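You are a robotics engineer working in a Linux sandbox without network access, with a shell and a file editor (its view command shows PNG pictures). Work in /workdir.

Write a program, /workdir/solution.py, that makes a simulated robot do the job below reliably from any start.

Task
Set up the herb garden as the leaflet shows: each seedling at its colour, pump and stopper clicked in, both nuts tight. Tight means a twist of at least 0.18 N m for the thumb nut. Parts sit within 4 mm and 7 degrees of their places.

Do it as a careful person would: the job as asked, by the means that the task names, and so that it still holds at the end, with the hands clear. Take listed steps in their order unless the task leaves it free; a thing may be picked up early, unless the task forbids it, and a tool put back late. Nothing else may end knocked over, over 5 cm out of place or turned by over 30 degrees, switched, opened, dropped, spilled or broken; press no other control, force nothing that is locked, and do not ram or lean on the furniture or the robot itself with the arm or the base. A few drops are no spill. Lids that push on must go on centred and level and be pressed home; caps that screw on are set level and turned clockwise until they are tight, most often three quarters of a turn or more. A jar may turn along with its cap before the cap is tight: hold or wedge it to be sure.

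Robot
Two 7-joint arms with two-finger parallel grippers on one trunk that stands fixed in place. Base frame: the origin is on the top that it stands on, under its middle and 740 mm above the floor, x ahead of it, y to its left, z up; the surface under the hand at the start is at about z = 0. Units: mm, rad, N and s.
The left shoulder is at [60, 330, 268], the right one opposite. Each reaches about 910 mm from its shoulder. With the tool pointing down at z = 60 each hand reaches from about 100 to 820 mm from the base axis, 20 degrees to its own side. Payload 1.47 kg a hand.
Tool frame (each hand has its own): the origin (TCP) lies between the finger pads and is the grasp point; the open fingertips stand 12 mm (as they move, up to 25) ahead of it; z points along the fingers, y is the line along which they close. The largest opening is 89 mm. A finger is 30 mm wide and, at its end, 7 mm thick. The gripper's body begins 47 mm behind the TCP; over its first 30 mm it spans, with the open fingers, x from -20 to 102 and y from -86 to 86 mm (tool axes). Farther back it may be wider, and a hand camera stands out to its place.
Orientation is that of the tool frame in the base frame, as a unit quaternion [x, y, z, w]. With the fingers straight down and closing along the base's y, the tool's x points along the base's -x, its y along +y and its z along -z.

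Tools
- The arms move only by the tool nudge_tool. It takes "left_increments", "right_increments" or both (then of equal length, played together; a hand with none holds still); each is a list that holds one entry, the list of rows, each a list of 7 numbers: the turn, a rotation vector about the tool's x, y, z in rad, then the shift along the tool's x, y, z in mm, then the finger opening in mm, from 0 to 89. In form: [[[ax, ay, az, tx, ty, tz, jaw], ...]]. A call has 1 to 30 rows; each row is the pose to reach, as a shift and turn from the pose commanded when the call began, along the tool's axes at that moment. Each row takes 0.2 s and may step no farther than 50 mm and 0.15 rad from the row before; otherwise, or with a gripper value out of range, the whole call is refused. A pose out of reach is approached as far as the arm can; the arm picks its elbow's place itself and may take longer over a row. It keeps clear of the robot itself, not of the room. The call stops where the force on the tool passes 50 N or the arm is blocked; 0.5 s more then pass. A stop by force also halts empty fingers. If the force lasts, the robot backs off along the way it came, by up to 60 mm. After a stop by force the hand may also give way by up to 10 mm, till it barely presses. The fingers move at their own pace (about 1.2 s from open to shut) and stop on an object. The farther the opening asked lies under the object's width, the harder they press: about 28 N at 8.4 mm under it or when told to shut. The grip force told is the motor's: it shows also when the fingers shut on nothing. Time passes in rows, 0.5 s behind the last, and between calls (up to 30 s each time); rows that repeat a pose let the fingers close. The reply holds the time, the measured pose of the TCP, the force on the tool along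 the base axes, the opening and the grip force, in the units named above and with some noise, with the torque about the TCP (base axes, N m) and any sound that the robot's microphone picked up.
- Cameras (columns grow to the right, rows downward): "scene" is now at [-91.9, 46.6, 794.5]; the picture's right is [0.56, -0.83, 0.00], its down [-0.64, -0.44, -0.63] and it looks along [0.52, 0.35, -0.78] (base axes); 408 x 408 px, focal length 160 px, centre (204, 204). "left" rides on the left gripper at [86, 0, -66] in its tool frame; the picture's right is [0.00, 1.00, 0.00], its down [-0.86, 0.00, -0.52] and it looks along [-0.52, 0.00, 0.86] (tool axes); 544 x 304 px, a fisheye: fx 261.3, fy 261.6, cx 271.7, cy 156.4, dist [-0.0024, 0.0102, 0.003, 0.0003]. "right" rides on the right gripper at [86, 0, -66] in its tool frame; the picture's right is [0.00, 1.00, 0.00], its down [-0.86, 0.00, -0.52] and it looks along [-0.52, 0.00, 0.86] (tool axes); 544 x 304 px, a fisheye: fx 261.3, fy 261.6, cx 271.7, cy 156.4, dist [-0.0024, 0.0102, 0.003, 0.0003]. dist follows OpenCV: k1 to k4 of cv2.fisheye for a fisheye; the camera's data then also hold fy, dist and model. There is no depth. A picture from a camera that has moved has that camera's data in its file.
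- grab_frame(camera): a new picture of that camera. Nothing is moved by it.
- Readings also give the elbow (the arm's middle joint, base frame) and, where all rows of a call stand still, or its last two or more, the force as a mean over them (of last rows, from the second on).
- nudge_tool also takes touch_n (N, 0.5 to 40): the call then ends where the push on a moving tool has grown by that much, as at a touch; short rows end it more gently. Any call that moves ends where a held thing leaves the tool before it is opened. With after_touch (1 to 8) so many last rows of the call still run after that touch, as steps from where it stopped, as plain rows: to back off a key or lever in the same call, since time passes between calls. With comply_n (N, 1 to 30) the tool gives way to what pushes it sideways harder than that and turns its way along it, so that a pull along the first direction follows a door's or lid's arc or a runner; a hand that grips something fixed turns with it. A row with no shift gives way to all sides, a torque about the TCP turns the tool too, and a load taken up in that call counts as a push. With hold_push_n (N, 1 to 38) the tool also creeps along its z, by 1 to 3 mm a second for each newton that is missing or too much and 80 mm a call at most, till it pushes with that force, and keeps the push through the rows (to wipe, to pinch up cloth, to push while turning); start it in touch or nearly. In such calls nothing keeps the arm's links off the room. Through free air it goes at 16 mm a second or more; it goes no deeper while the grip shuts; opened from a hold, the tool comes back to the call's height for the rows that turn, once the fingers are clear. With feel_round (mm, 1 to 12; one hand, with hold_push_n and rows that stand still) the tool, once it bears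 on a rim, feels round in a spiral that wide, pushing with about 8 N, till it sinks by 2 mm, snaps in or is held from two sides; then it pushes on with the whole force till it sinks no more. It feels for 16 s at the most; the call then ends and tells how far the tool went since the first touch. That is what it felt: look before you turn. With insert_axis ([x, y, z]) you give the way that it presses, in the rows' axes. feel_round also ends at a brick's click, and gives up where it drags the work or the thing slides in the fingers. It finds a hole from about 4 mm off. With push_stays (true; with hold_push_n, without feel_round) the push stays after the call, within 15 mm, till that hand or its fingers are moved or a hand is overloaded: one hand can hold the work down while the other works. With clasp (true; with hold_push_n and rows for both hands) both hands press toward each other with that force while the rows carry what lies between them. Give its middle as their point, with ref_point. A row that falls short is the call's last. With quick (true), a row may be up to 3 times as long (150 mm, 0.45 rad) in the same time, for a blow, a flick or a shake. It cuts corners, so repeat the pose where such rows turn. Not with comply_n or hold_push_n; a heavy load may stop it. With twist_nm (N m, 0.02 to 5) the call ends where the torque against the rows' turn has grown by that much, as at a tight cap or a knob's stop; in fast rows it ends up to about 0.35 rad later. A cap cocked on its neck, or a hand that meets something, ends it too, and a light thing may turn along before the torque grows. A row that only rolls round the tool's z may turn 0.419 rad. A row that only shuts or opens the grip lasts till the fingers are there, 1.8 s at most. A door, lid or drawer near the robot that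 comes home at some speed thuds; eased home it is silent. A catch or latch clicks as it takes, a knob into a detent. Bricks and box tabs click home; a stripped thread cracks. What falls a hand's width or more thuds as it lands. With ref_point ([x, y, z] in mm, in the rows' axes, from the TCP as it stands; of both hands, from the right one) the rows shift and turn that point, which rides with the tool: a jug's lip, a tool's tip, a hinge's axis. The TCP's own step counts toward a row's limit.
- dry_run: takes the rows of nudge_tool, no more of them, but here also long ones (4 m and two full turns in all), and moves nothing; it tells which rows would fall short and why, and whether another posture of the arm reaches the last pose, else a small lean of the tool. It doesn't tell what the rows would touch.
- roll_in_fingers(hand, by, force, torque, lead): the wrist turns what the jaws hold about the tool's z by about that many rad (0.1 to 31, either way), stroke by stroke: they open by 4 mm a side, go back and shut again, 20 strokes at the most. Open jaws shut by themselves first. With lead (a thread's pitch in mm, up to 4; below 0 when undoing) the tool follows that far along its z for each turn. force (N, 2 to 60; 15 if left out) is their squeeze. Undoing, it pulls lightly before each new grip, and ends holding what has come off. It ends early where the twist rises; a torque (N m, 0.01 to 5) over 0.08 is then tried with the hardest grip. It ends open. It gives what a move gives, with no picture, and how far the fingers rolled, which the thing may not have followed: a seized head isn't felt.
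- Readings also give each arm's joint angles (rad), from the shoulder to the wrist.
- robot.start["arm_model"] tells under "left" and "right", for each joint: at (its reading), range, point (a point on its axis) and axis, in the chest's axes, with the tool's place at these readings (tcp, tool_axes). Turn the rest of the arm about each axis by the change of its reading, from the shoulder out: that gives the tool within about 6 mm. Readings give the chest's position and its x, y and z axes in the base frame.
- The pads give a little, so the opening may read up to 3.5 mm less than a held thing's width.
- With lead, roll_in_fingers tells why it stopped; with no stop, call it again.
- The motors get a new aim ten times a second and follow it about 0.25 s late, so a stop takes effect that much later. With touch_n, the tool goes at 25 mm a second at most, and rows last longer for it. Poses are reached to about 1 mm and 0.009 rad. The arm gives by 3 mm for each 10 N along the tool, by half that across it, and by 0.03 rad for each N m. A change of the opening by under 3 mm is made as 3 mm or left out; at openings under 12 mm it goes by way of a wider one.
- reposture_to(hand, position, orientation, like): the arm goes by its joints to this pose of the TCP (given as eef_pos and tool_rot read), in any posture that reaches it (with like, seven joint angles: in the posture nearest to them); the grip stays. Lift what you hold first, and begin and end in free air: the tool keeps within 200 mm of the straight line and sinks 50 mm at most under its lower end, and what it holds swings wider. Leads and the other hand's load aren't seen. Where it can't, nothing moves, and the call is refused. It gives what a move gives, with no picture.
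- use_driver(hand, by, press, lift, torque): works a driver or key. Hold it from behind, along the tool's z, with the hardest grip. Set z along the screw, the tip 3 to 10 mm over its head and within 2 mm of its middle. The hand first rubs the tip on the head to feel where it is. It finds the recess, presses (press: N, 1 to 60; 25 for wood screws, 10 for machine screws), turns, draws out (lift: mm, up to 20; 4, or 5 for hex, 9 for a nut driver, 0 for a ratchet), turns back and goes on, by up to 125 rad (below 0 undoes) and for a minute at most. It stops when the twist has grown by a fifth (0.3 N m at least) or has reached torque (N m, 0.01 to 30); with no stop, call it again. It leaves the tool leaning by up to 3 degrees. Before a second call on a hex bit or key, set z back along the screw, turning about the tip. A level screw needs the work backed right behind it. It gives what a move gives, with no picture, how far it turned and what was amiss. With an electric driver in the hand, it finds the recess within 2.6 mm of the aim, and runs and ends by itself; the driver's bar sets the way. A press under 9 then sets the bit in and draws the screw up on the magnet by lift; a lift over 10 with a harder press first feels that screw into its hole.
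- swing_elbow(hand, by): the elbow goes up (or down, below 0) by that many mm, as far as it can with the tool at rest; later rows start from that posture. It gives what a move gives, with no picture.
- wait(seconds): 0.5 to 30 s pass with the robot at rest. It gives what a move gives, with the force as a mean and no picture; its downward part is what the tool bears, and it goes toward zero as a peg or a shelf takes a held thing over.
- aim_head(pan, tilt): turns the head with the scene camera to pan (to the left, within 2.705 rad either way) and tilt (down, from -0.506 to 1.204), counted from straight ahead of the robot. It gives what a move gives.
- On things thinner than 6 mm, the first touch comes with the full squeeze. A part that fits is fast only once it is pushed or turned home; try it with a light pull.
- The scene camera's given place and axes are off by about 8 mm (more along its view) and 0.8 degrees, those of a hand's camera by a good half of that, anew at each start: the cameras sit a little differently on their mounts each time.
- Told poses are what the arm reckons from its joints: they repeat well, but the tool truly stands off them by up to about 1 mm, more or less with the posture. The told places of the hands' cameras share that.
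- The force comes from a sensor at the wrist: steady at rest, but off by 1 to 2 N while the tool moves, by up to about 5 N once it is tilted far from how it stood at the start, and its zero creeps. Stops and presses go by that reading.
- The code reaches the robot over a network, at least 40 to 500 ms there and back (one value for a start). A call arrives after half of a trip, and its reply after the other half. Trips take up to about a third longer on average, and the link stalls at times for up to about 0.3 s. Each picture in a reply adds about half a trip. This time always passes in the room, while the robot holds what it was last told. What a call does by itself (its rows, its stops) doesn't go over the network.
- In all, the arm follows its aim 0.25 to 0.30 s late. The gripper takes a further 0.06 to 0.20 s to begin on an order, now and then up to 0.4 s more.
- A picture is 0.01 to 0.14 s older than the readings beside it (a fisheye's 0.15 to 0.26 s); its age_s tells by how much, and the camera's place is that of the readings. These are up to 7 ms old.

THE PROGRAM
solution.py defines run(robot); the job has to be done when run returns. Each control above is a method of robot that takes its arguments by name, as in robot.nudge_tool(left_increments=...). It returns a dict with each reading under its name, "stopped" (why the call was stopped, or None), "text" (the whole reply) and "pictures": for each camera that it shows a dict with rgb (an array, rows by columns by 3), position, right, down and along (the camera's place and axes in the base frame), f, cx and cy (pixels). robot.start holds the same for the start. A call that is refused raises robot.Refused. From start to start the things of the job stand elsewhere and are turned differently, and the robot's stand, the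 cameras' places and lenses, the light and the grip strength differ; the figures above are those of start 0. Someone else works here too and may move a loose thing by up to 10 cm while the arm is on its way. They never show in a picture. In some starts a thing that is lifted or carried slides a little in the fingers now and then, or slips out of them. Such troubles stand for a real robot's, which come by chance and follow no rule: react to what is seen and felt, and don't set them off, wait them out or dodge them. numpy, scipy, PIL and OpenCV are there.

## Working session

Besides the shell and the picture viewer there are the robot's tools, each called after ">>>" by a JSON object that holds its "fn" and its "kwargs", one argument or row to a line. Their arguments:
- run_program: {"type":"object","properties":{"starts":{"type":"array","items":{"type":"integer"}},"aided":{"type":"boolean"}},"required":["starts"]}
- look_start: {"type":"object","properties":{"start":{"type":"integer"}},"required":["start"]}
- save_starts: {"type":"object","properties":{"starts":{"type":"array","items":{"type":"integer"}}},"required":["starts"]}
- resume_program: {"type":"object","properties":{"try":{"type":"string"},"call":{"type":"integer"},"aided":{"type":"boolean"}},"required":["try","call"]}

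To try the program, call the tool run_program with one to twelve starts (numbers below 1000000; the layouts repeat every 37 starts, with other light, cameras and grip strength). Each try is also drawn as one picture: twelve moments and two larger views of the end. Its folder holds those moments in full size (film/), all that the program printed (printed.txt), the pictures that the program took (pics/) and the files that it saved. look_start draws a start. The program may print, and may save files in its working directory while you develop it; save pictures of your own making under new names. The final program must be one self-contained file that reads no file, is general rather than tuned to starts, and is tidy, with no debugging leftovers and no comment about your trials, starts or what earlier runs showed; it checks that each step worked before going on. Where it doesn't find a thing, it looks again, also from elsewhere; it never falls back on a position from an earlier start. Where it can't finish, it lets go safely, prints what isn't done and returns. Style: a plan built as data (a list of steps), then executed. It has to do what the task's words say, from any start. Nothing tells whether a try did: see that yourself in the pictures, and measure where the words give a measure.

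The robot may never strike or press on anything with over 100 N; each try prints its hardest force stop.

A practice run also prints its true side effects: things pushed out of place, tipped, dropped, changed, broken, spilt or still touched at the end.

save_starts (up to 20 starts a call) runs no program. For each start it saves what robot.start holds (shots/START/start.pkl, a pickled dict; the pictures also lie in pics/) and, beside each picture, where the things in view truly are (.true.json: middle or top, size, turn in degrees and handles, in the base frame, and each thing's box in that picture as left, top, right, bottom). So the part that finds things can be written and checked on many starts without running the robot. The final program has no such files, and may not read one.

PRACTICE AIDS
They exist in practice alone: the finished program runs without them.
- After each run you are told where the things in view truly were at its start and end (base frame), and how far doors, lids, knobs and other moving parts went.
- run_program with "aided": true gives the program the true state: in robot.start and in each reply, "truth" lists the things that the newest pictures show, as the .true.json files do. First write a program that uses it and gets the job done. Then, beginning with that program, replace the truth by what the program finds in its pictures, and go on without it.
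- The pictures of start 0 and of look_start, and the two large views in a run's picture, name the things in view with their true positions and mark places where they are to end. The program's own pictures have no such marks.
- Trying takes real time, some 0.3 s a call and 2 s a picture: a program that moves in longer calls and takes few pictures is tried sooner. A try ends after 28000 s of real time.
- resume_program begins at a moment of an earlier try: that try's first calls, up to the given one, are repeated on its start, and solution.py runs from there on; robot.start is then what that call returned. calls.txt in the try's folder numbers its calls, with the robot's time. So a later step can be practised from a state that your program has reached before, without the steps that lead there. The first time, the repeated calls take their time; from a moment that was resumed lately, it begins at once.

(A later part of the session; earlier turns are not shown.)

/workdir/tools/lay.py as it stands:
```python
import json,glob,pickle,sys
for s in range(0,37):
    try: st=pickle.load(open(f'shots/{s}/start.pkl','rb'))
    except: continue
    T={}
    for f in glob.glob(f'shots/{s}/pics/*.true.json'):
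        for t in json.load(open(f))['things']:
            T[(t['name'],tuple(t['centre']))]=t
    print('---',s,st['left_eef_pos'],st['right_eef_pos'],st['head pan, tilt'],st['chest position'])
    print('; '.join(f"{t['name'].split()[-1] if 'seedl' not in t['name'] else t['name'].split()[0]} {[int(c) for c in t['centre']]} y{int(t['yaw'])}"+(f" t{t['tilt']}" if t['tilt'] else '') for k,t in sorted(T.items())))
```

```bash
cd /workdir; python3 tools/lay.py | tail -20; python3 - <<'E'
import pickle,cv2,numpy as np
ims=[]
for s in [1,2,3,6]:
    st=pickle.load(open(f'shots/{s}/start.pkl','rb'))
    ims.append(cv2.resize(st['pictures']['scene']['rgb'][...,::-1],None,fx=2,fy=2,interpolation=cv2.INTER_CUBIC))
cv2.imwrite('pics/m.png',np.vstack([np.hstack(ims[:2]),np.hstack(ims[2:])]))
E
```

```text
--- 27 [377.3, 428.2, 327.8] [389.9, 36.4, 294.4] [0.695, 1.107] [-0.0, -0.0, 267.8]
basil [282, 66, 43] y125; lamp [413, 407, 22] y-90; tank [239, 395, 35] y-90; post [221, 823, 115] y-102; post [284, 810, 115] y-102; mint [353, 138, 43] y136; basket [-7, 122, 26] y-109; basket [207, -87, 26] y-97; basket [297, -77, 26] y172; basket [533, 55, 26] y6; deck [192, 663, 22] y175 t11; sage [248, -5, 47] y-90; nut [291, 179, 10] y86; nut [295, 125, 10] y-146; thyme [233, 121, 43] y-89; pump [121, 206, 17] y-97 t90
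--- 28 [68.1, 730.2, 283.2] [389.1, 39.6, 330.1] [0.766, 1.08] [-0.1, 0.1, 267.9]
basil [352, 145, 47] y-90; lamp [410, 594, 22] y-95; tank [168, 634, 35] y-4; post [222, 977, 115] y-90; post [286, 976, 115] y-90; mint [521, 221, 43] y-48; basket [149, 79, 26] y-132; basket [185, 492, 26] y-108; basket [299, 513, 26] y161; basket [460, 67, 26] y-1; deck [375, 857, 26] y2; sage [351, 40, 43] y-15; nut [274, 306, 10] y-153; nut [352, 240, 10] y173; thyme [244, 145, 47] y-90; pump [212, 385, 17] y52 t90
--- 29 [362.0, 149.5, 356.9] [425.8, -181.5, 282.0] [0.346, 1.187] [0.0, -0.1, 268.0]
basil [334, -94, 43] y108; lamp [391, 184, 22] y-89; tank [255, 232, 35] y-82; post [286, 658, 115] y-129; post [336, 618, 115] y-129; mint [354, -263, 43] y66; basket [32, -185, 26] y90; basket [120, 157, 26] y-168; basket [235, -336, 26] y1; basket [266, -124, 26] y31; deck [261, 504, 26] y-4; sage [235, -212, 47] y-95; nut [334, -14, 10] y87; nut [444, -110, 10] y-44; thyme [156, -95, 43] y5; pump [131, -20, 17] y-133 t90
--- 30 [318.7, -29.0, 365.5] [431.5, -473.9, 285.8] [0.063, 1.14] [-0.1, 0.1, 267.9]
basil [421, -463, 43] y-108; lamp [450, 90, 22] y86; tank [265, 73, 35] y-91; post [272, 478, 115] y-98; post [335, 469, 115] y-98; mint [446, -351, 47] y-88; basket [19, -119, 26] y127; basket [105, 84, 26] y-15; basket [265, -471, 26] y-133; basket [364, -185, 26] y15; deck [297, 347, 26] y2; sage [339, -476, 43] y143; nut [244, -268, 10] y128; nut [624, -267, 10] y-135; thyme [167, -402, 43] y-120; pump [238, -178, 23] y-99
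--- 31 [406.1, 222.2, 322.1] [526.9, -87.6, 363.5] [0.356, 1.042] [0.0, -0.0, 268.1]
basil [375, 17, 43] y111; lamp [483, 245, 22] y-94; tank [330, 263, 35] y-89; post [376, 692, 115] y-115; post [434, 665, 115] y-115; mint [391, -251, 43] y-24; basket [134, 174, 26] y-101; basket [163, 34, 26] y82; basket [194, -254, 26] y-165; basket [596, -95, 26] y-4; deck [290, 546, 26] y-3; sage [298, -155, 47] y-90; nut [447, -69, 10] y-90; nut [463, -2, 10] y-104; thyme [244, -155, 47] y-90; pump [241, -16, 17] y-87 t90
--- 32 [458.3, 261.8, 299.5] [376.8, -107.0, 314.6] [0.426, 1.201] [0.0, -0.1, 268.0]
basil [152, -109, 43] y-152; lamp [409, 205, 22] y-95; tank [231, 275, 35] y-97; post [240, 659, 115] y-81; post [303, 670, 115] y-81; mint [388, -150, 47] y-90; basket [247, -58, 26] y168; basket [325, 41, 26] y-167; basket [371, -262, 26] y0; basket [561, -79, 26] y-40; deck [280, 557, 26] y2; sage [280, -151, 47] y-90; nut [336, -74, 10] y158; nut [561, 11, 10] y79; thyme [97, -213, 43] y-67; pump [68, 103, 17] y-138 t90
--- 33 [462.4, -18.2, 293.4] [398.1, -520.3, 365.7] [-0.155, 1.028] [0.1, -0.1, 268.1]
basil [689, -351, 43] y106; lamp [480, -26, 22] y-42; tank [283, -191, 35] y-176; post [136, 165, 115] y-61; post [192, 197, 115] y-61; mint [804, -484, 43] y128; basket [378, -434, 26] y30; basket [450, -341, 26] y51; basket [560, -470, 26] y114; basket [776, -153, 26] y85; deck [216, 74, 26] y45; sage [749, -552, 43] y-70; nut [644, -171, 10] y-43; nut [658, -247, 10] y-147; thyme [445, -537, 43] y-95; pump [509, -411, 17] y-60 t90
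--- 34 [346.0, 183.1, 335.4] [376.5, -106.6, 338.9] [0.152, 1.169] [0.1, 0.2, 268.2]
basil [161, -264, 43] y142; lamp [419, 26, 22] y-128; tank [392, 347, 35] y-52; post [649, 554, 115] y-125; post [702, 518, 115] y-125; mint [216, -195, 47] y-129; basket [-58, -113, 26] y-109; basket [261, 69, 26] y158; basket [289, 233, 26] y102; basket [334, -232, 26] y-35; deck [620, 368, 26] y-53; sage [61, -221, 43] y-28; nut [249, -32, 10] y-61; nut [260, -118, 10] y-33; thyme [-15, 141, 43] y94; pump [146, 86, 17] y51 t90
--- 35 [68.4, 730.4, 290.9] [462.0, 24.9, 294.4] [0.737, 1.031] [-0.0, 0.0, 267.8]
basil [306, 9, 43] y74; stopper [395, 317, 13] y-158; lamp [463, 580, 22] y-90; tank [193, 579, 35] y27; post [385, 1018, 115] y-127; mint [406, 145, 47] y-90; basket [133, 229, 26] y-9; basket [210, 378, 26] y-124; basket [496, 135, 26] y-61; basket [593, 315, 26] y127; deck [174, 829, 24] y-173 t5; sage [341, 65, 43] y-84; nut [402, 370, 10] y-100; nut [461, 217, 10] y109; thyme [113, 154, 43] y87; pump [238, 288, 17] y65 t90
--- 36 [425.8, 322.1, 268.1] [388.9, -45.2, 297.0] [0.393, 1.107] [0.0, -0.1, 267.8]
basil [354, -137, 47] y-86; lamp [460, 288, 22] y-93; tank [298, 285, 35] y-82; post [326, 692, 115] y-92; post [390, 690, 115] y-92; mint [408, -133, 47] y-86; basket [179, 27, 26] y-40; basket [469, 55, 26] y-27; basket [476, -253, 26] y-82; basket [518, -99, 26] y133; deck [393, 587, 26] y-4; sage [174, -236, 43] y118; nut [254, 56, 10] y-163; nut [367, -23, 10] y92; thyme [46, -118, 43] y-143; pump [52, 140, 17] y76 t90
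```

View /workdir/pics/m.png

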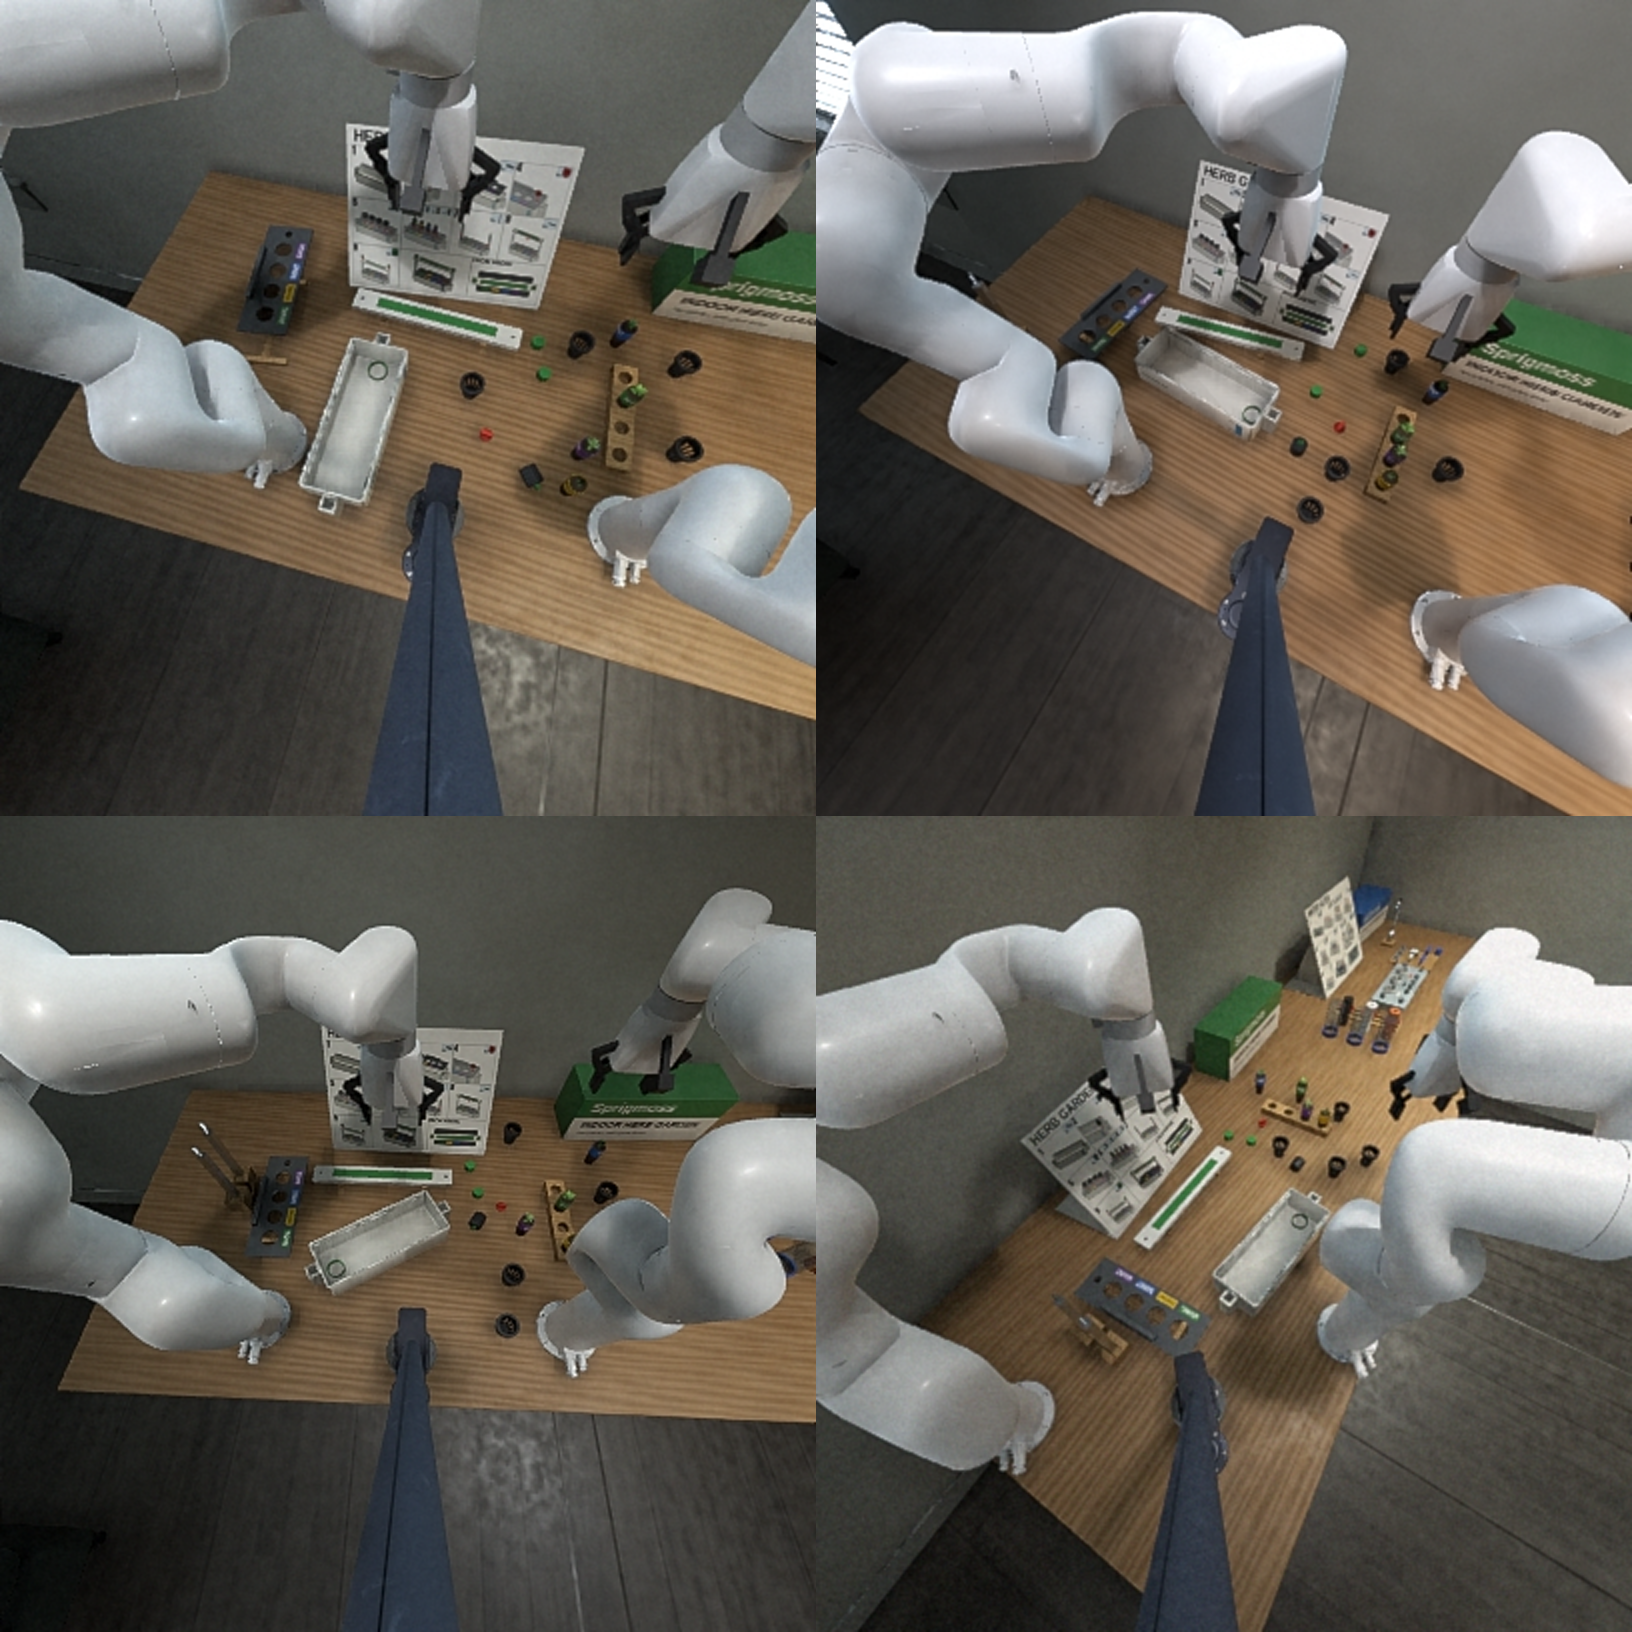

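View /workdir/pics/m.png

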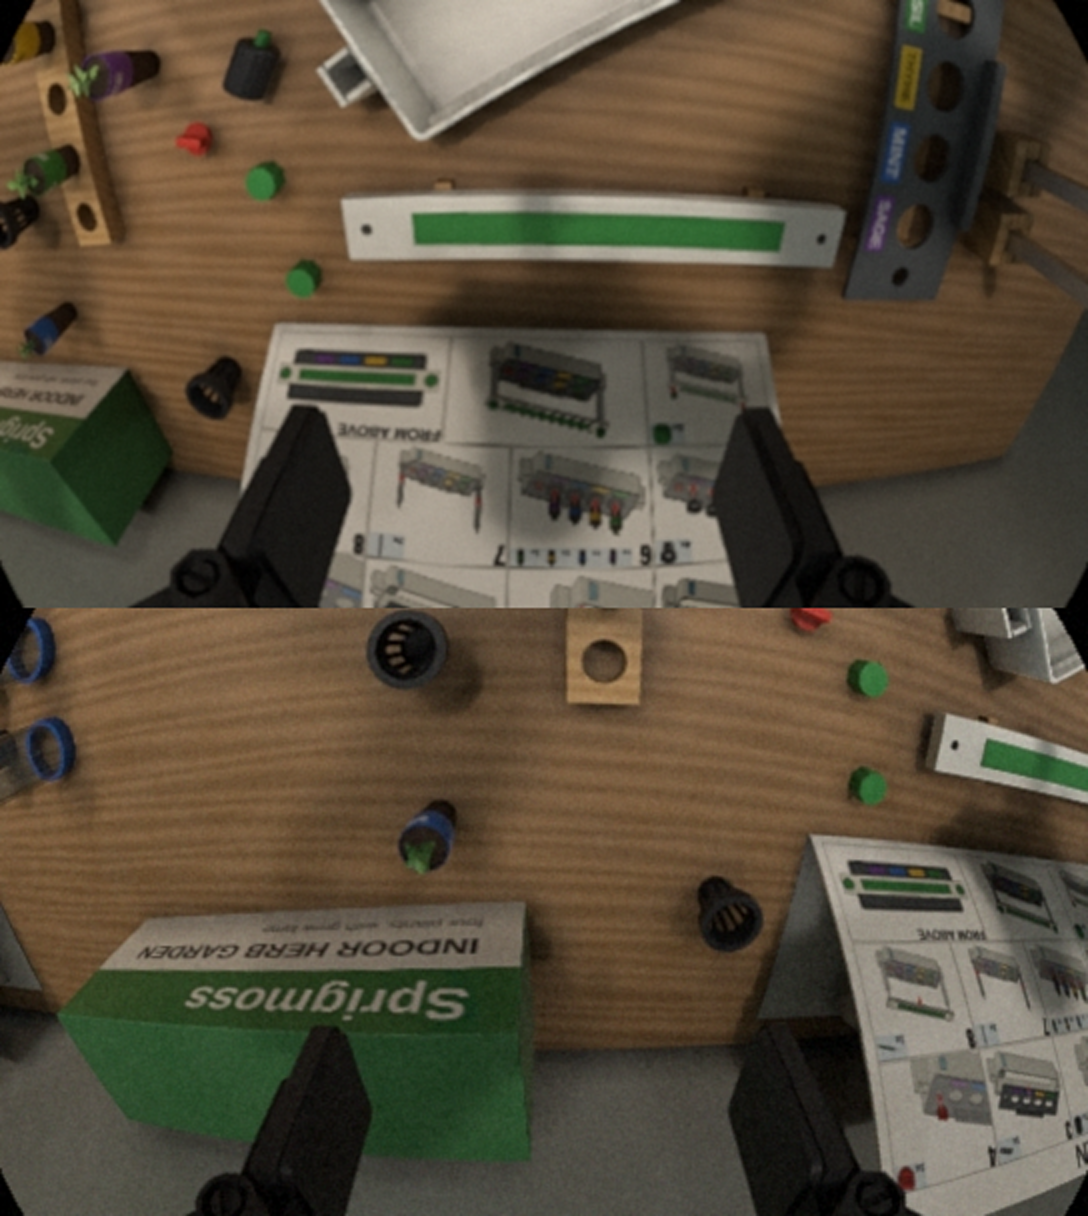

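```bash
cd /workdir; mkdir -p dev; cat > dev/base0.py <<'E'
import numpy as np, cv2, json, pickle, time
from scipy.spatial.transform import Rotation as Rot
CAM=np.array([86.,0,-66])
def down(yaw=0,pitch=0):
    """yaw 0: camera looks to +x. pitch: fingers tilt toward the look direction"""
    return Rot.from_euler('z',yaw).as_matrix()@Rot.from_euler('y',-pitch).as_matrix()@np.diag([-1.,1,-1])
class Bot:
    def __init__(s,robot):
        s.r=robot; s.st=dict(robot.start); s.jaw={h:s.st[h+'_gripper_width'] for h in('left','right')}; s.n=0
    def upd(s,rep):
        s.st.update(rep); s.last=rep; return rep
    def pos(s,h): return np.array(s.st[h+'_eef_pos'],float)
    def R(s,h): return Rot.from_quat(s.st[h+'_tool_rot']).as_matrix()
    def rows(s,h,p,R=None,jaw=None,step=40,astep=0.12):
        p0,R0=s.pos(h),s.R(h)
        R=R0 if R is None else R
        if jaw is not None: s.jaw[h]=jaw
        d=R0.T@(np.array(p,float)-p0); a=Rot.from_matrix(R0.T@R).as_rotvec()
        n=int(max(1,np.ceil(np.linalg.norm(d)/step),np.ceil(np.linalg.norm(a)/astep)))
        return [[*map(float,a*i/n),*map(float,d*i/n),float(min(89,s.jaw[h]))] for i in range(1,n+1)]
    def go(s,h,p,R=None,jaw=None,step=40,hold=0,**kw):
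        while True:
            rows=s.rows(h,p,R,jaw,step); rows+=[rows[-1]]*hold
            rep=s.upd(s.r.nudge_tool(**{h+'_increments':[rows[:30]]},**kw))
            if rep['stopped']: print('STOP',h,rep['stopped'])
            if len(rows)<=30 or rep['stopped']: return rep
    def look(s,h,target,dist,yaw=0,pitch=0,name=None,ang=0.546):
        R=down(yaw,pitch); al=R@np.array([-np.sin(ang),0,np.cos(ang)])
        p=np.array(target)-al*dist-R@CAM
        rep=s.go(h,p,R,hold=2); print(name,'want',p.round(1),'at',s.pos(h),s.st[h+'_joint angles'])
        return s.snap(h,name)
    def snap(s,c,name=None):
        rep=s.upd(s.r.grab_frame(camera=c)); p=rep['pictures'][c]; s.n+=1
        if name:
            cv2.imwrite(f'v_{name}.png',p['rgb'][...,::-1]); json.dump({k:(v.tolist() if hasattr(v,'tolist') else v) for k,v in p.items() if k!='rgb'},open(f'v_{name}.json','w'))
        return p
E
cat dev/base0.py > solution.py; cat >> solution.py <<'E'
def run(robot):
    b=Bot(robot)
    rep=b.go('right',[400,-480,330],down(0)); print(rep['text']); print(rep.keys(), rep['pictures'].keys())
    up=np.array([0.5,0,0.866]); o=np.array([517,0,0.])
    for i,v in enumerate([245,150,70]):
        for j,y in enumerate([185,80,-25,-130]):
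            b.look('left',o+up*v+[0,y,0],165,0,0.5 if i<2 else 0.35,f'leaf{i}{j}')
        print(b.last['text'])
    b.look('left',o+up*150+[0,30,0],300,0,0.5,'leafall')
E
```

```text
(no output)
```

>>> {"fn": "run_program", "kwargs": {
  "starts": [3],
  "aided": true
}}

```text
start 3: the program ran to its end; ended at 34 s after 27 calls; force stops 0; side effects: none; picture: runs/005_start3/film.png
truly, at the start (base frame, mm): herb garden tank middle [241.0, 78.0, 35.0], turned 120.0 degrees; planting deck middle [346.0, 347.0, 26.0], turned 1.0 degrees; net basket middle [58.0, -195.0, 26.0], turned -93.0 degrees; basil seedling middle [352.0, -355.0, 47.0], turned -90.0 degrees; net basket middle [394.0, -471.0, 26.0], turned -167.0 degrees; thyme seedling middle [244.0, -355.0, 47.0], turned -90.0 degrees; net basket middle [168.0, -217.0, 26.0], turned 27.0 degrees; mint seedling middle [515.0, -468.0, 43.0], turned 132.0 degrees; net basket middle [580.0, -257.0, 26.0], turned 104.0 degrees; sage seedling middle [292.0, -257.0, 43.0], turned 125.0 degrees; lamp post middle [352.0, 450.0, 115.0], turned -85.0 degrees; lamp post middle [416.0, 456.0, 115.0], turned -85.0 degrees; grow lamp middle [434.0, 89.0, 22.0], turned -90.0 degrees; water pump middle [308.0, -150.0, 17.0], turned -31.0 degrees; thumb nut middle [480.0, -142.0, 10.0], turned -75.0 degrees; thumb nut middle [397.0, -159.0, 10.0], turned -21.0 degrees
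truly, at the end (base frame, mm): herb garden tank middle [241.0, 78.0, 35.0], turned 120.0 degrees; planting deck middle [346.0, 347.0, 26.0], turned 1.0 degrees; net basket middle [58.0, -195.0, 26.0], turned -93.0 degrees; basil seedling middle [352.0, -355.0, 47.0], turned -90.0 degrees; net basket middle [394.0, -471.0, 26.0], turned -167.0 degrees; thyme seedling middle [244.0, -355.0, 47.0], turned -90.0 degrees; net basket middle [168.0, -217.0, 26.0], turned 27.0 degrees; mint seedling middle [515.0, -468.0, 43.0], turned 132.0 degrees; net basket middle [580.0, -257.0, 26.0], turned 104.0 degrees; sage seedling middle [292.0, -257.0, 43.0], turned 125.0 degrees; lamp post middle [352.0, 450.0, 115.0], turned -85.0 degrees; lamp post middle [416.0, 456.0, 115.0], turned -85.0 degrees; grow lamp middle [434.0, 89.0, 22.0], turned -90.0 degrees; water pump middle [308.0, -150.0, 17.0], turned -31.0 degrees; thumb nut middle [480.0, -142.0, 10.0], turned -75.0 degrees; thumb nut middle [397.0, -159.0, 10.0], turned -21.0 degrees
2
left_joint angles: [0.56, -0.147, 0.145, 2.037, 0.021, 1.25, -2.445]
left_elbow: [62.9, 318.9, 564.9]
right_eef_pos: [399.3, -480.0, 330.7]
right_tool_rot: [0.0, 1.0, 0.0, 0.001]
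right_contact_force: [0.0, 0.3, -0.1]
right_moment: [-0.04, 0.0, -0.01]
right_gripper_width: 88.8
right_grip_force: 0.0
right_joint angles: [-1.072, -0.436, 0.522, 2.107, 0.216, 1.422, 2.519]
right_elbow: [43.0, -245.0, 553.0]
right joints allow a turn about the tool's z of: [1.571, -5.934]
chest position: [0.2, 0.1, 267.9]
chest axes: [[1.0, 0.0, 0.0], [0.0, 1.0, 0.0], [0.0, 0.0, 1.0]]
head pan, tilt: [0.042, 1.114]
dict_keys(['stopped', 'text', 'time_s', 'left_eef_pos', 'left_tool_rot', 'left_contact_force', 'left_moment', 'left_gripper_width', 'left_grip_force', 'left_joint angles', 'left_elbow', 'right_eef_pos', 'right_tool_rot', 'right_contact_force', 'right_moment', 'right_gripper_width', 'right_grip_force', 'right_joint angles', 'right_elbow', "right joints allow a turn about the tool's z of", 'chest position', 'chest axes', 'head pan, tilt', 'truth', 'pictures']) dict_keys([])
leaf00 want [603.8 185.  278.2] at [604.1 185.1 278.3] [0.351, -0.024, -0.058, 2.108, -0.26, 0.588, -2.669]
leaf01 want [603.8  80.  278.2] at [603.3  79.3 278.3] [0.45, 0.113, 0.042, 1.923, -0.37, 0.695, -2.414]
leaf02 want [603.8 -25.  278.2] at [604.2 -24.5 278.8] [0.569, 0.304, 0.099, 1.662, -0.456, 0.815, -2.224]
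leaf03 want [ 603.8 -130.   278.2] at [ 603.4 -130.4  278. ] [0.712, 0.583, 0.129, 1.239, -0.504, 1.019, -2.135]
taken
leaf10 want [556.3 185.  195.9] at [556.4 185.5 196.7] [0.312, -0.051, -0.017, 2.379, -0.408, 0.361, -2.498]
leaf11 want [556.3  80.  195.9] at [556.2  80.1 195.7] [0.414, 0.087, 0.096, 2.194, -0.548, 0.48, -2.194]
leaf12 want [556.3 -25.  195.9] at [556.3 -25.  195.6] [0.609, 0.274, 0.089, 1.929, -0.593, 0.627, -2.021]
leaf13 want [ 556.3 -130.   195.9] at [ 556.9 -130.5  196.2] [0.735, 0.517, 0.131, 1.56, -0.611, 0.813, -1.93]
taken
leaf20 want [526.6 185.  131.2] at [527.3 185.3 129.9] [0.25, 0.037, 0.056, 2.433, -0.3, 0.342, -2.569]
leaf21 want [526.6  80.  131.2] at [526.6  79.9 131.1] [0.387, 0.168, 0.136, 2.239, -0.435, 0.469, -2.262]
leaf22 want [526.6 -25.  131.2] at [526.2 -25.4 130.3] [0.592, 0.349, 0.119, 1.97, -0.471, 0.611, -2.082]
leaf23 want [ 526.6 -130.   131.2] at [ 527.  -129.6  131.2] [0.723, 0.572, 0.15, 1.618, -0.497, 0.777, -1.976]
taken
leafall want [439.5  30.  263.5] at [439.7  30.7 263.7] [0.637, -0.209, 0.138, 2.297, -0.471, 0.74, -2.061]
```

```bash
cd /workdir; ls runs/005_start3 runs/005_start3/*/ ; cat runs/005_start3/printed.txt | head -40; cat runs/005_start3/calls.txt | head; cat > tools/mont.py <<'E'
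import sys,cv2,numpy as np,os
# mont.py out scale cols [-r] files
a=sys.argv[1:]; out=a[0]; sc=float(a[1]); cols=int(a[2]); fs=a[3:]; rot=False
if fs[0]=='-r': rot=True; fs=fs[1:]
ims=[]
for f in fs:
    im=cv2.imread(f)
    if rot: im=im[::-1,::-1]
    im=cv2.resize(im,None,fx=sc,fy=sc,interpolation=cv2.INTER_CUBIC if sc>1 else cv2.INTER_AREA)
    cv2.putText(im,os.path.basename(f)[:-4],(4,14),0,0.5,(0,255,255),1); ims.append(im)
H=max(i.shape[0] for i in ims);W=max(i.shape[1] for i in ims)
ims=[np.pad(i,((0,H-i.shape[0]),(0,W-i.shape[1]),(0,0))) for i in ims]
while len(ims)%cols: ims.append(ims[0]*0)
cv2.imwrite(out,np.vstack([np.hstack(ims[i:i+cols]) for i in range(0,len(ims),cols)]))
E
d=runs/005_start3; python3 tools/mont.py pics/m.png 1.8 2 -r $d/v_leaf0?.png;  python3 tools/mont.py pics/m2.png 1.8 2 -r $d/v_leaf1?.png; python3 tools/mont.py pics/m3.png 1.8 2 -r $d/v_leaf2?.png
```

```text
runs/005_start3:
calls.txt
film
film.png
pics
printed.txt
solution.py
v_leaf00.json
v_leaf00.png
v_leaf01.json
v_leaf01.png
v_leaf02.json
v_leaf02.png
v_leaf03.json
v_leaf03.png
v_leaf10.json
v_leaf10.png
v_leaf11.json
v_leaf11.png
v_leaf12.json
v_leaf12.png
v_leaf13.json
v_leaf13.png
v_leaf20.json
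v_leaf20.png
v_leaf21.json
v_leaf21.png
v_leaf22.json
v_leaf22.png
v_leaf23.json
v_leaf23.png
v_leafall.json
v_leafall.png

runs/005_start3/film/:
00_0s.png
01_6s.png
02_6s.png
03_14s.png
04_14s.png
05_21s.png
06_21s.png
07_26s.png
08_26s.png
09_33s.png
10_33s.png
11_34s.png

runs/005_start3/pics/:
000_left.json
000_left.png
000_right.json
000_right.png
000_scene.json
000_scene.png
003_left.json
003_left.png
006_left.json
006_left.png
008_left.json
008_left.png
010_left.json
010_left.png
013_left.json
013_left.png
015_left.json
015_left.png
017_left.json
017_left.png
020_left.json
020_left.png
022_left.json
022_left.png
025_left.json
025_left.png
027_left.json
027_left.png
029_left.json
029_left.png
032_left.json
032_left.png
time_s: 1.5
left_eef_pos: [389.0, 44.8, 284.3]
left_tool_rot: [0.0, 1.0, 0.0, 0.0]
left_contact_force: [0.0, 0.0, 0.1]
left_moment: [0.0, 0.0, -0.01]
left_gripper_width: 88.8
left_grip_force: 0.2
left_joint angles: [0.56, -0.147, 0.145, 2.037, 0.021, 1.25, -2.445]
left_elbow: [62.9, 318.9, 564.9]
right_eef_pos: [399.3, -480.0, 330.7]
right_tool_rot: [0.0, 1.0, 0.0, 0.001]
right_contact_force: [0.0, 0.3, -0.1]
right_moment: [-0.04, 0.0, -0.01]
right_gripper_width: 88.8
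right_grip_force: 0.0
right_joint angles: [-1.072, -0.436, 0.522, 2.107, 0.216, 1.422, 2.519]
right_elbow: [43.0, -245.0, 553.0]
right joints allow a turn about the tool's z of: [1.571, -5.934]
chest position: [0.2, 0.1, 267.9]
chest axes: [[1.0, 0.0, 0.0], [0.0, 1.0, 0.0], [0.0, 0.0, 1.0]]
head pan, tilt: [0.042, 1.114]
dict_keys(['stopped', 'text', 'time_s', 'left_eef_pos', 'left_tool_rot', 'left_contact_force', 'left_moment', 'left_gripper_width', 'left_grip_force', 'left_joint angles', 'left_elbow', 'right_eef_pos', 'right_tool_rot', 'right_contact_force', 'right_moment', 'right_gripper_width', 'right_grip_force', 'right_joint angles', 'right_elbow', "right joints allow a turn about the tool's z of", 'chest position', 'chest axes', 'head pan, tilt', 'truth', 'pictures']) dict_keys([])
leaf00 want [603.8 185.  278.2] at [604.1 185.1 278.3] [0.351, -0.024, -0.058, 2.108, -0.26, 0.588, -2.669]
leaf01 want [603.8  80.  278.2] at [603.3  79.3 278.3] [0.45, 0.113, 0.042, 1.923, -0.37, 0.695, -2.414]
leaf02 want [603.8 -25.  278.2] at [604.2 -24.5 278.8] [0.569, 0.304, 0.099, 1.662, -0.456, 0.815, -2.224]
leaf03 want [ 603.8 -130.   278.2] at [ 603.4 -130.4  278. ] [0.712, 0.583, 0.129, 1.239, -0.504, 1.019, -2.135]
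taken
leaf10 want [556.3 185.  195.9] at [556.4 185.5 196.7] [0.312, -0.051, -0.017, 2.379, -0.408, 0.361, -2.498]
leaf11 want [556.3  80.  195.9] at [556.2  80.1 195.7] [0.414, 0.087, 0.096, 2.194, -0.548, 0.48, -2.194]
leaf12 want [556.3 -25.  195.9] at [556.3 -25.  195.6] [0.609, 0.274, 0.089, 1.929, -0.593, 0.627, -2.021]
leaf13 want [ 556.3 -130.   195.9] at [ 556.9 -130.5  196.2] [0.735, 0.517, 0.131, 1.56, -0.611, 0.813, -1.93]
taken
leaf20 want [526.6 185.  131.2] at [527.3 185.3 129.9] [0.25, 0.037, 0.056, 2.433, -0.3, 0.342, -2.569]
leaf21 want [526.6  80.  131.2] at [526.6  79.9 131.1] [0.387, 0.168, 0.136, 2.239, -0.435, 0.469, -2.262]
leaf22 want [526.6 -25.  131.2] at [526.2 -25.4 130.3] [0.592, 0.349, 0.119, 1.97, -0.471, 0.611, -2.082]
leaf23 want [ 526.6 -130.   131.2] at [ 527.  -129.6  131.2] [0.723, 0.572, 0.15, 1.618, -0.497, 0.777, -1.976]
taken
leafall want [439.5  30.  263.5] at [439.7  30.7 263.7] [0.637, -0.209, 0.138, 2.297, -0.471, 0.74, -2.061]
1 1.5 s nudge_tool
2 4.2 s nudge_tool
3 4.4 s grab_frame
4 6.3 s nudge_tool
5 6.6 s grab_frame
6 8.5 s nudge_tool
7 8.8 s grab_frame
8 10.7 s nudge_tool
9 10.9 s grab_frame
10 14.1 s nudge_tool
```

View /workdir/pics/m.png

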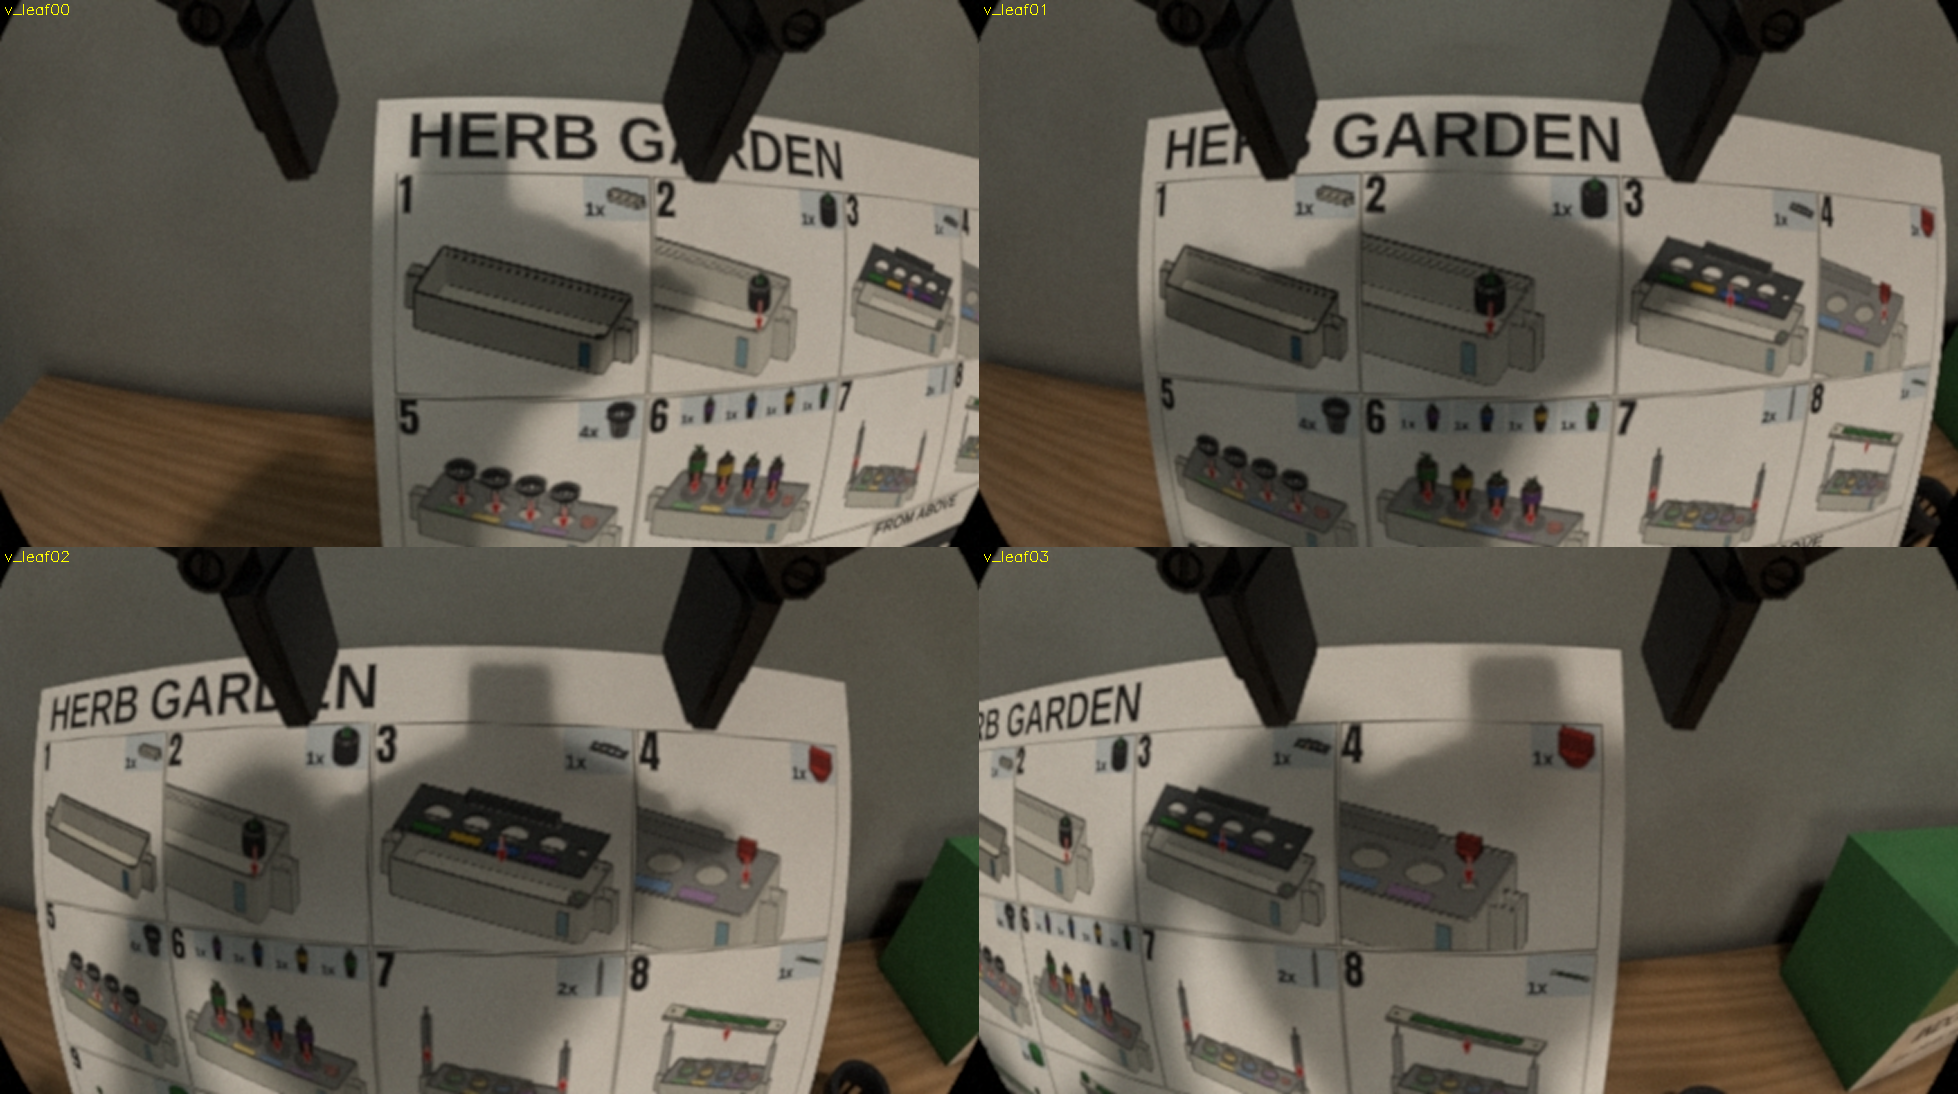

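View /workdir/pics/m3.png

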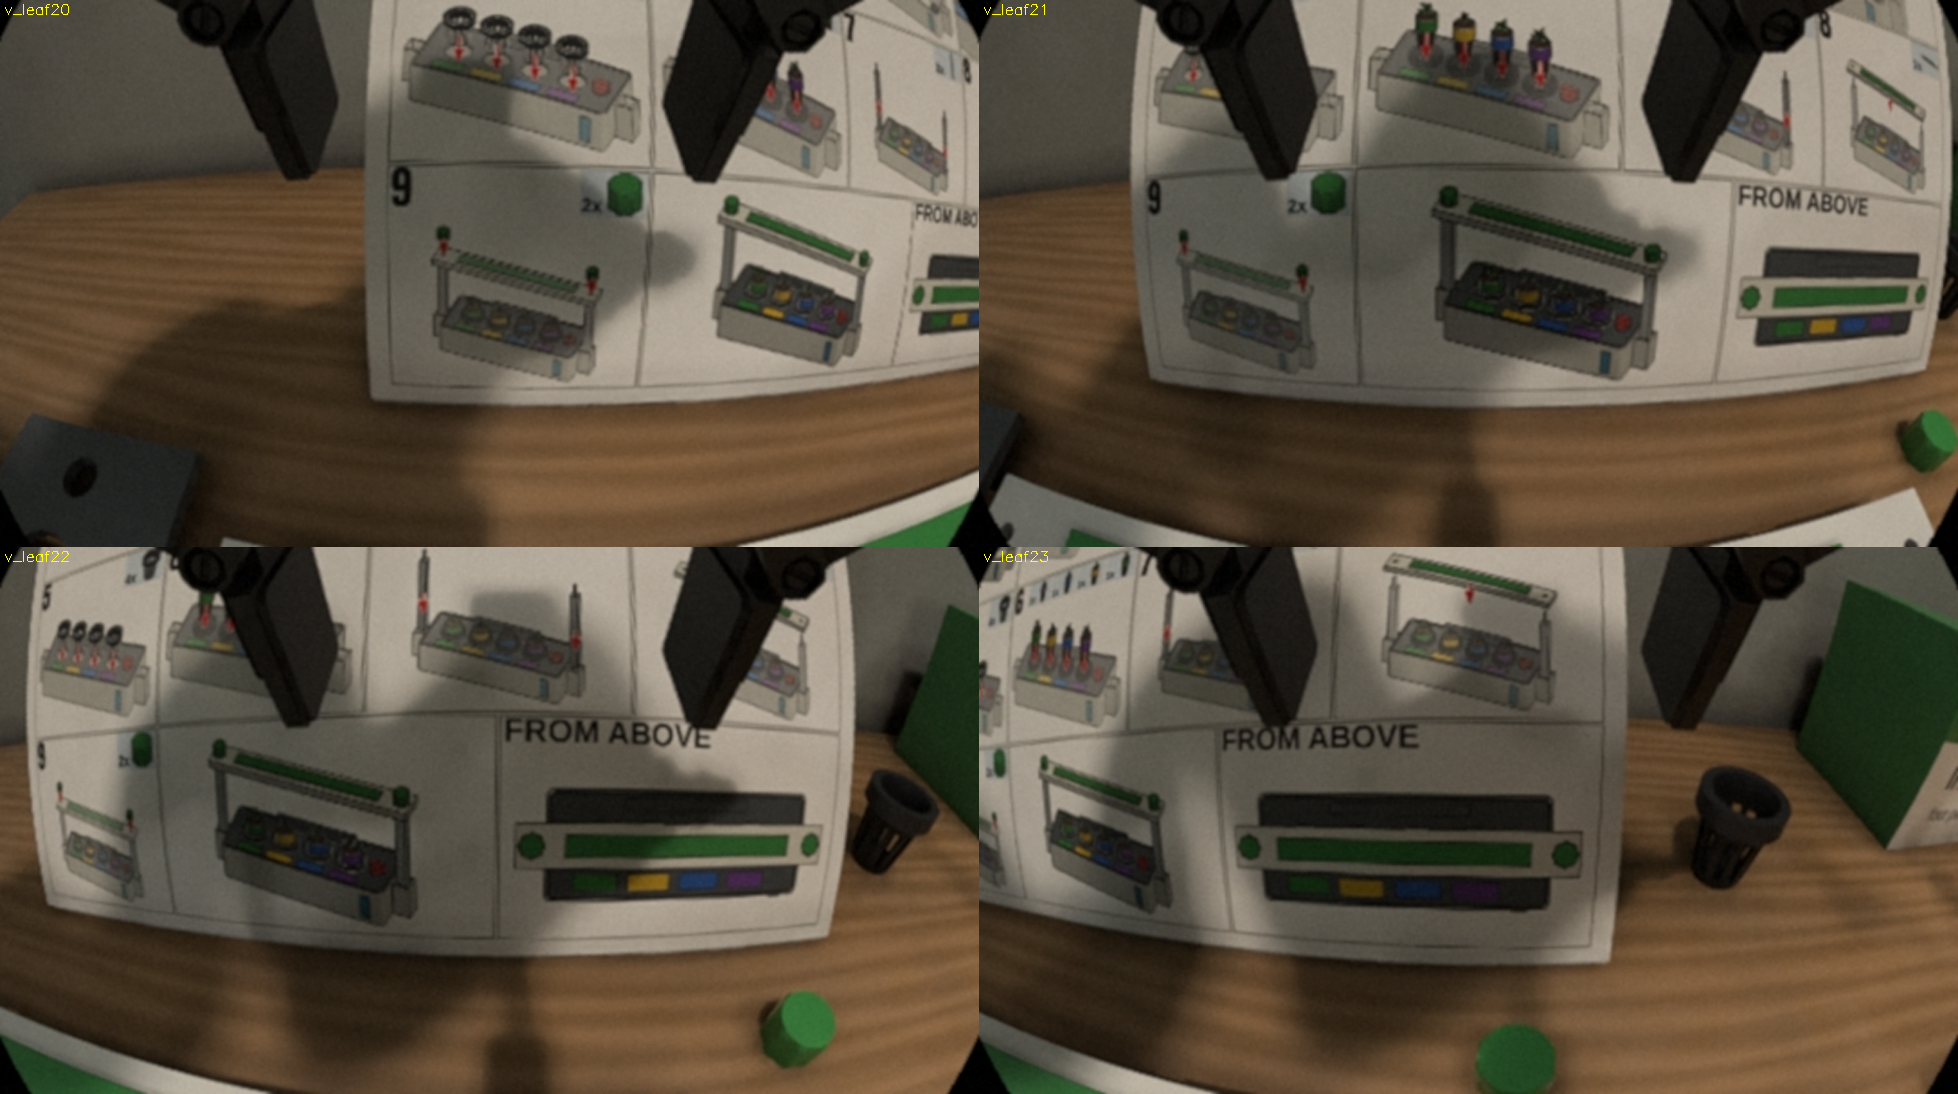

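```bash
cd /workdir; cat dev/base0.py > solution.py; cat >> solution.py <<'E'
def run(robot):
    b=Bot(robot); D=np.radians
    b.go('right',[400,-480,330],down(0))
    L=lambda n,t,d,y,p: b.look('left',t,d,D(y),D(p),n)
    Rr=lambda n,t,d,y,p: b.look('right',t,d,D(y),D(p),n)
    u=np.array([np.cos(D(120)),np.sin(D(120)),0]); c=np.array([241,78,70.])
    L('tank_all',c,290,30,-31)
    L('tank_a',c+u*130,170,30,-31)
    L('tank_b',c-u*130,170,30,-31)
    L('tank_b2',c-u*150,170,30,10)
    L('tank_b3',c-u*150,170,-50,0)
    L('tank_a3',c+u*130,170,100,0)
    L('tank_a2',c+u*150,170,30,10)
    L('lamp_all',[434,89,30],290,0,-31)
    L('lamp_a',[434,220,30],170,0,-15)
    L('lamp_b',[434,-40,30],170,0,-15)
    L('lamp_b2',[434,-40,30],170,0,15)
    b.go('left',[330,200,330],down(0))
    L('deck_1',[346,330,20],300,90,5)
    L('deck_2',[290,347,20],200,90,5)
    L('deck_3',[420,347,20],200,90,5)
    b.go('left',[330,200,330],down(D(90)))
    L('post_1',[384,453,215],170,90,20)
    L('post_2',[384,453,215],170,90,-31)
    b.go('left',[330,300,330],down(0))
    L('deck_4',[346,347,20],380,90,-31)
    b.go('left',[330,300,330],down(0))
    L('deck_5',[250,347,20],200,0,0)
    L('post_3',[352,450,40],250,0,25)
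    b.go('left',[200,450,330],down(0))
    b.go('left',[300,450,350],down(0))
    Rr('pump_1',[308,-150,17],160,0,-31)
    Rr('pump_2',[308,-150,17],160,0,15)
    Rr('pump_3',[308,-150,17],160,60,15)
    Rr('nut_1',[397,-159,10],150,0,0)
    Rr('nut_2',[397,-159,10],150,0,-31)
    Rr('stop_1',[340,-200,10],150,60,0)
    b.go('right',[300,-250,200],down(0))
    Rr('sage_1',[292,-257,50],180,0,20)
    Rr('sage_2',[292,-257,80],170,0,-31)
    Rr('rack_1',[300,-355,50],220,0,-31)
    Rr('rack_2',[300,-355,50],200,-70,10)
    b.go('right',[394,-471,200],down(0))
    Rr('bask_1',[394,-471,50],150,0,-31)
    Rr('bask_2',[394,-471,30],170,0,20)
    Rr('mint_1',[515,-468,45],180,0,20)
    b.go('right',[400,-480,330],down(0))
E
```

```text
(no output)
```

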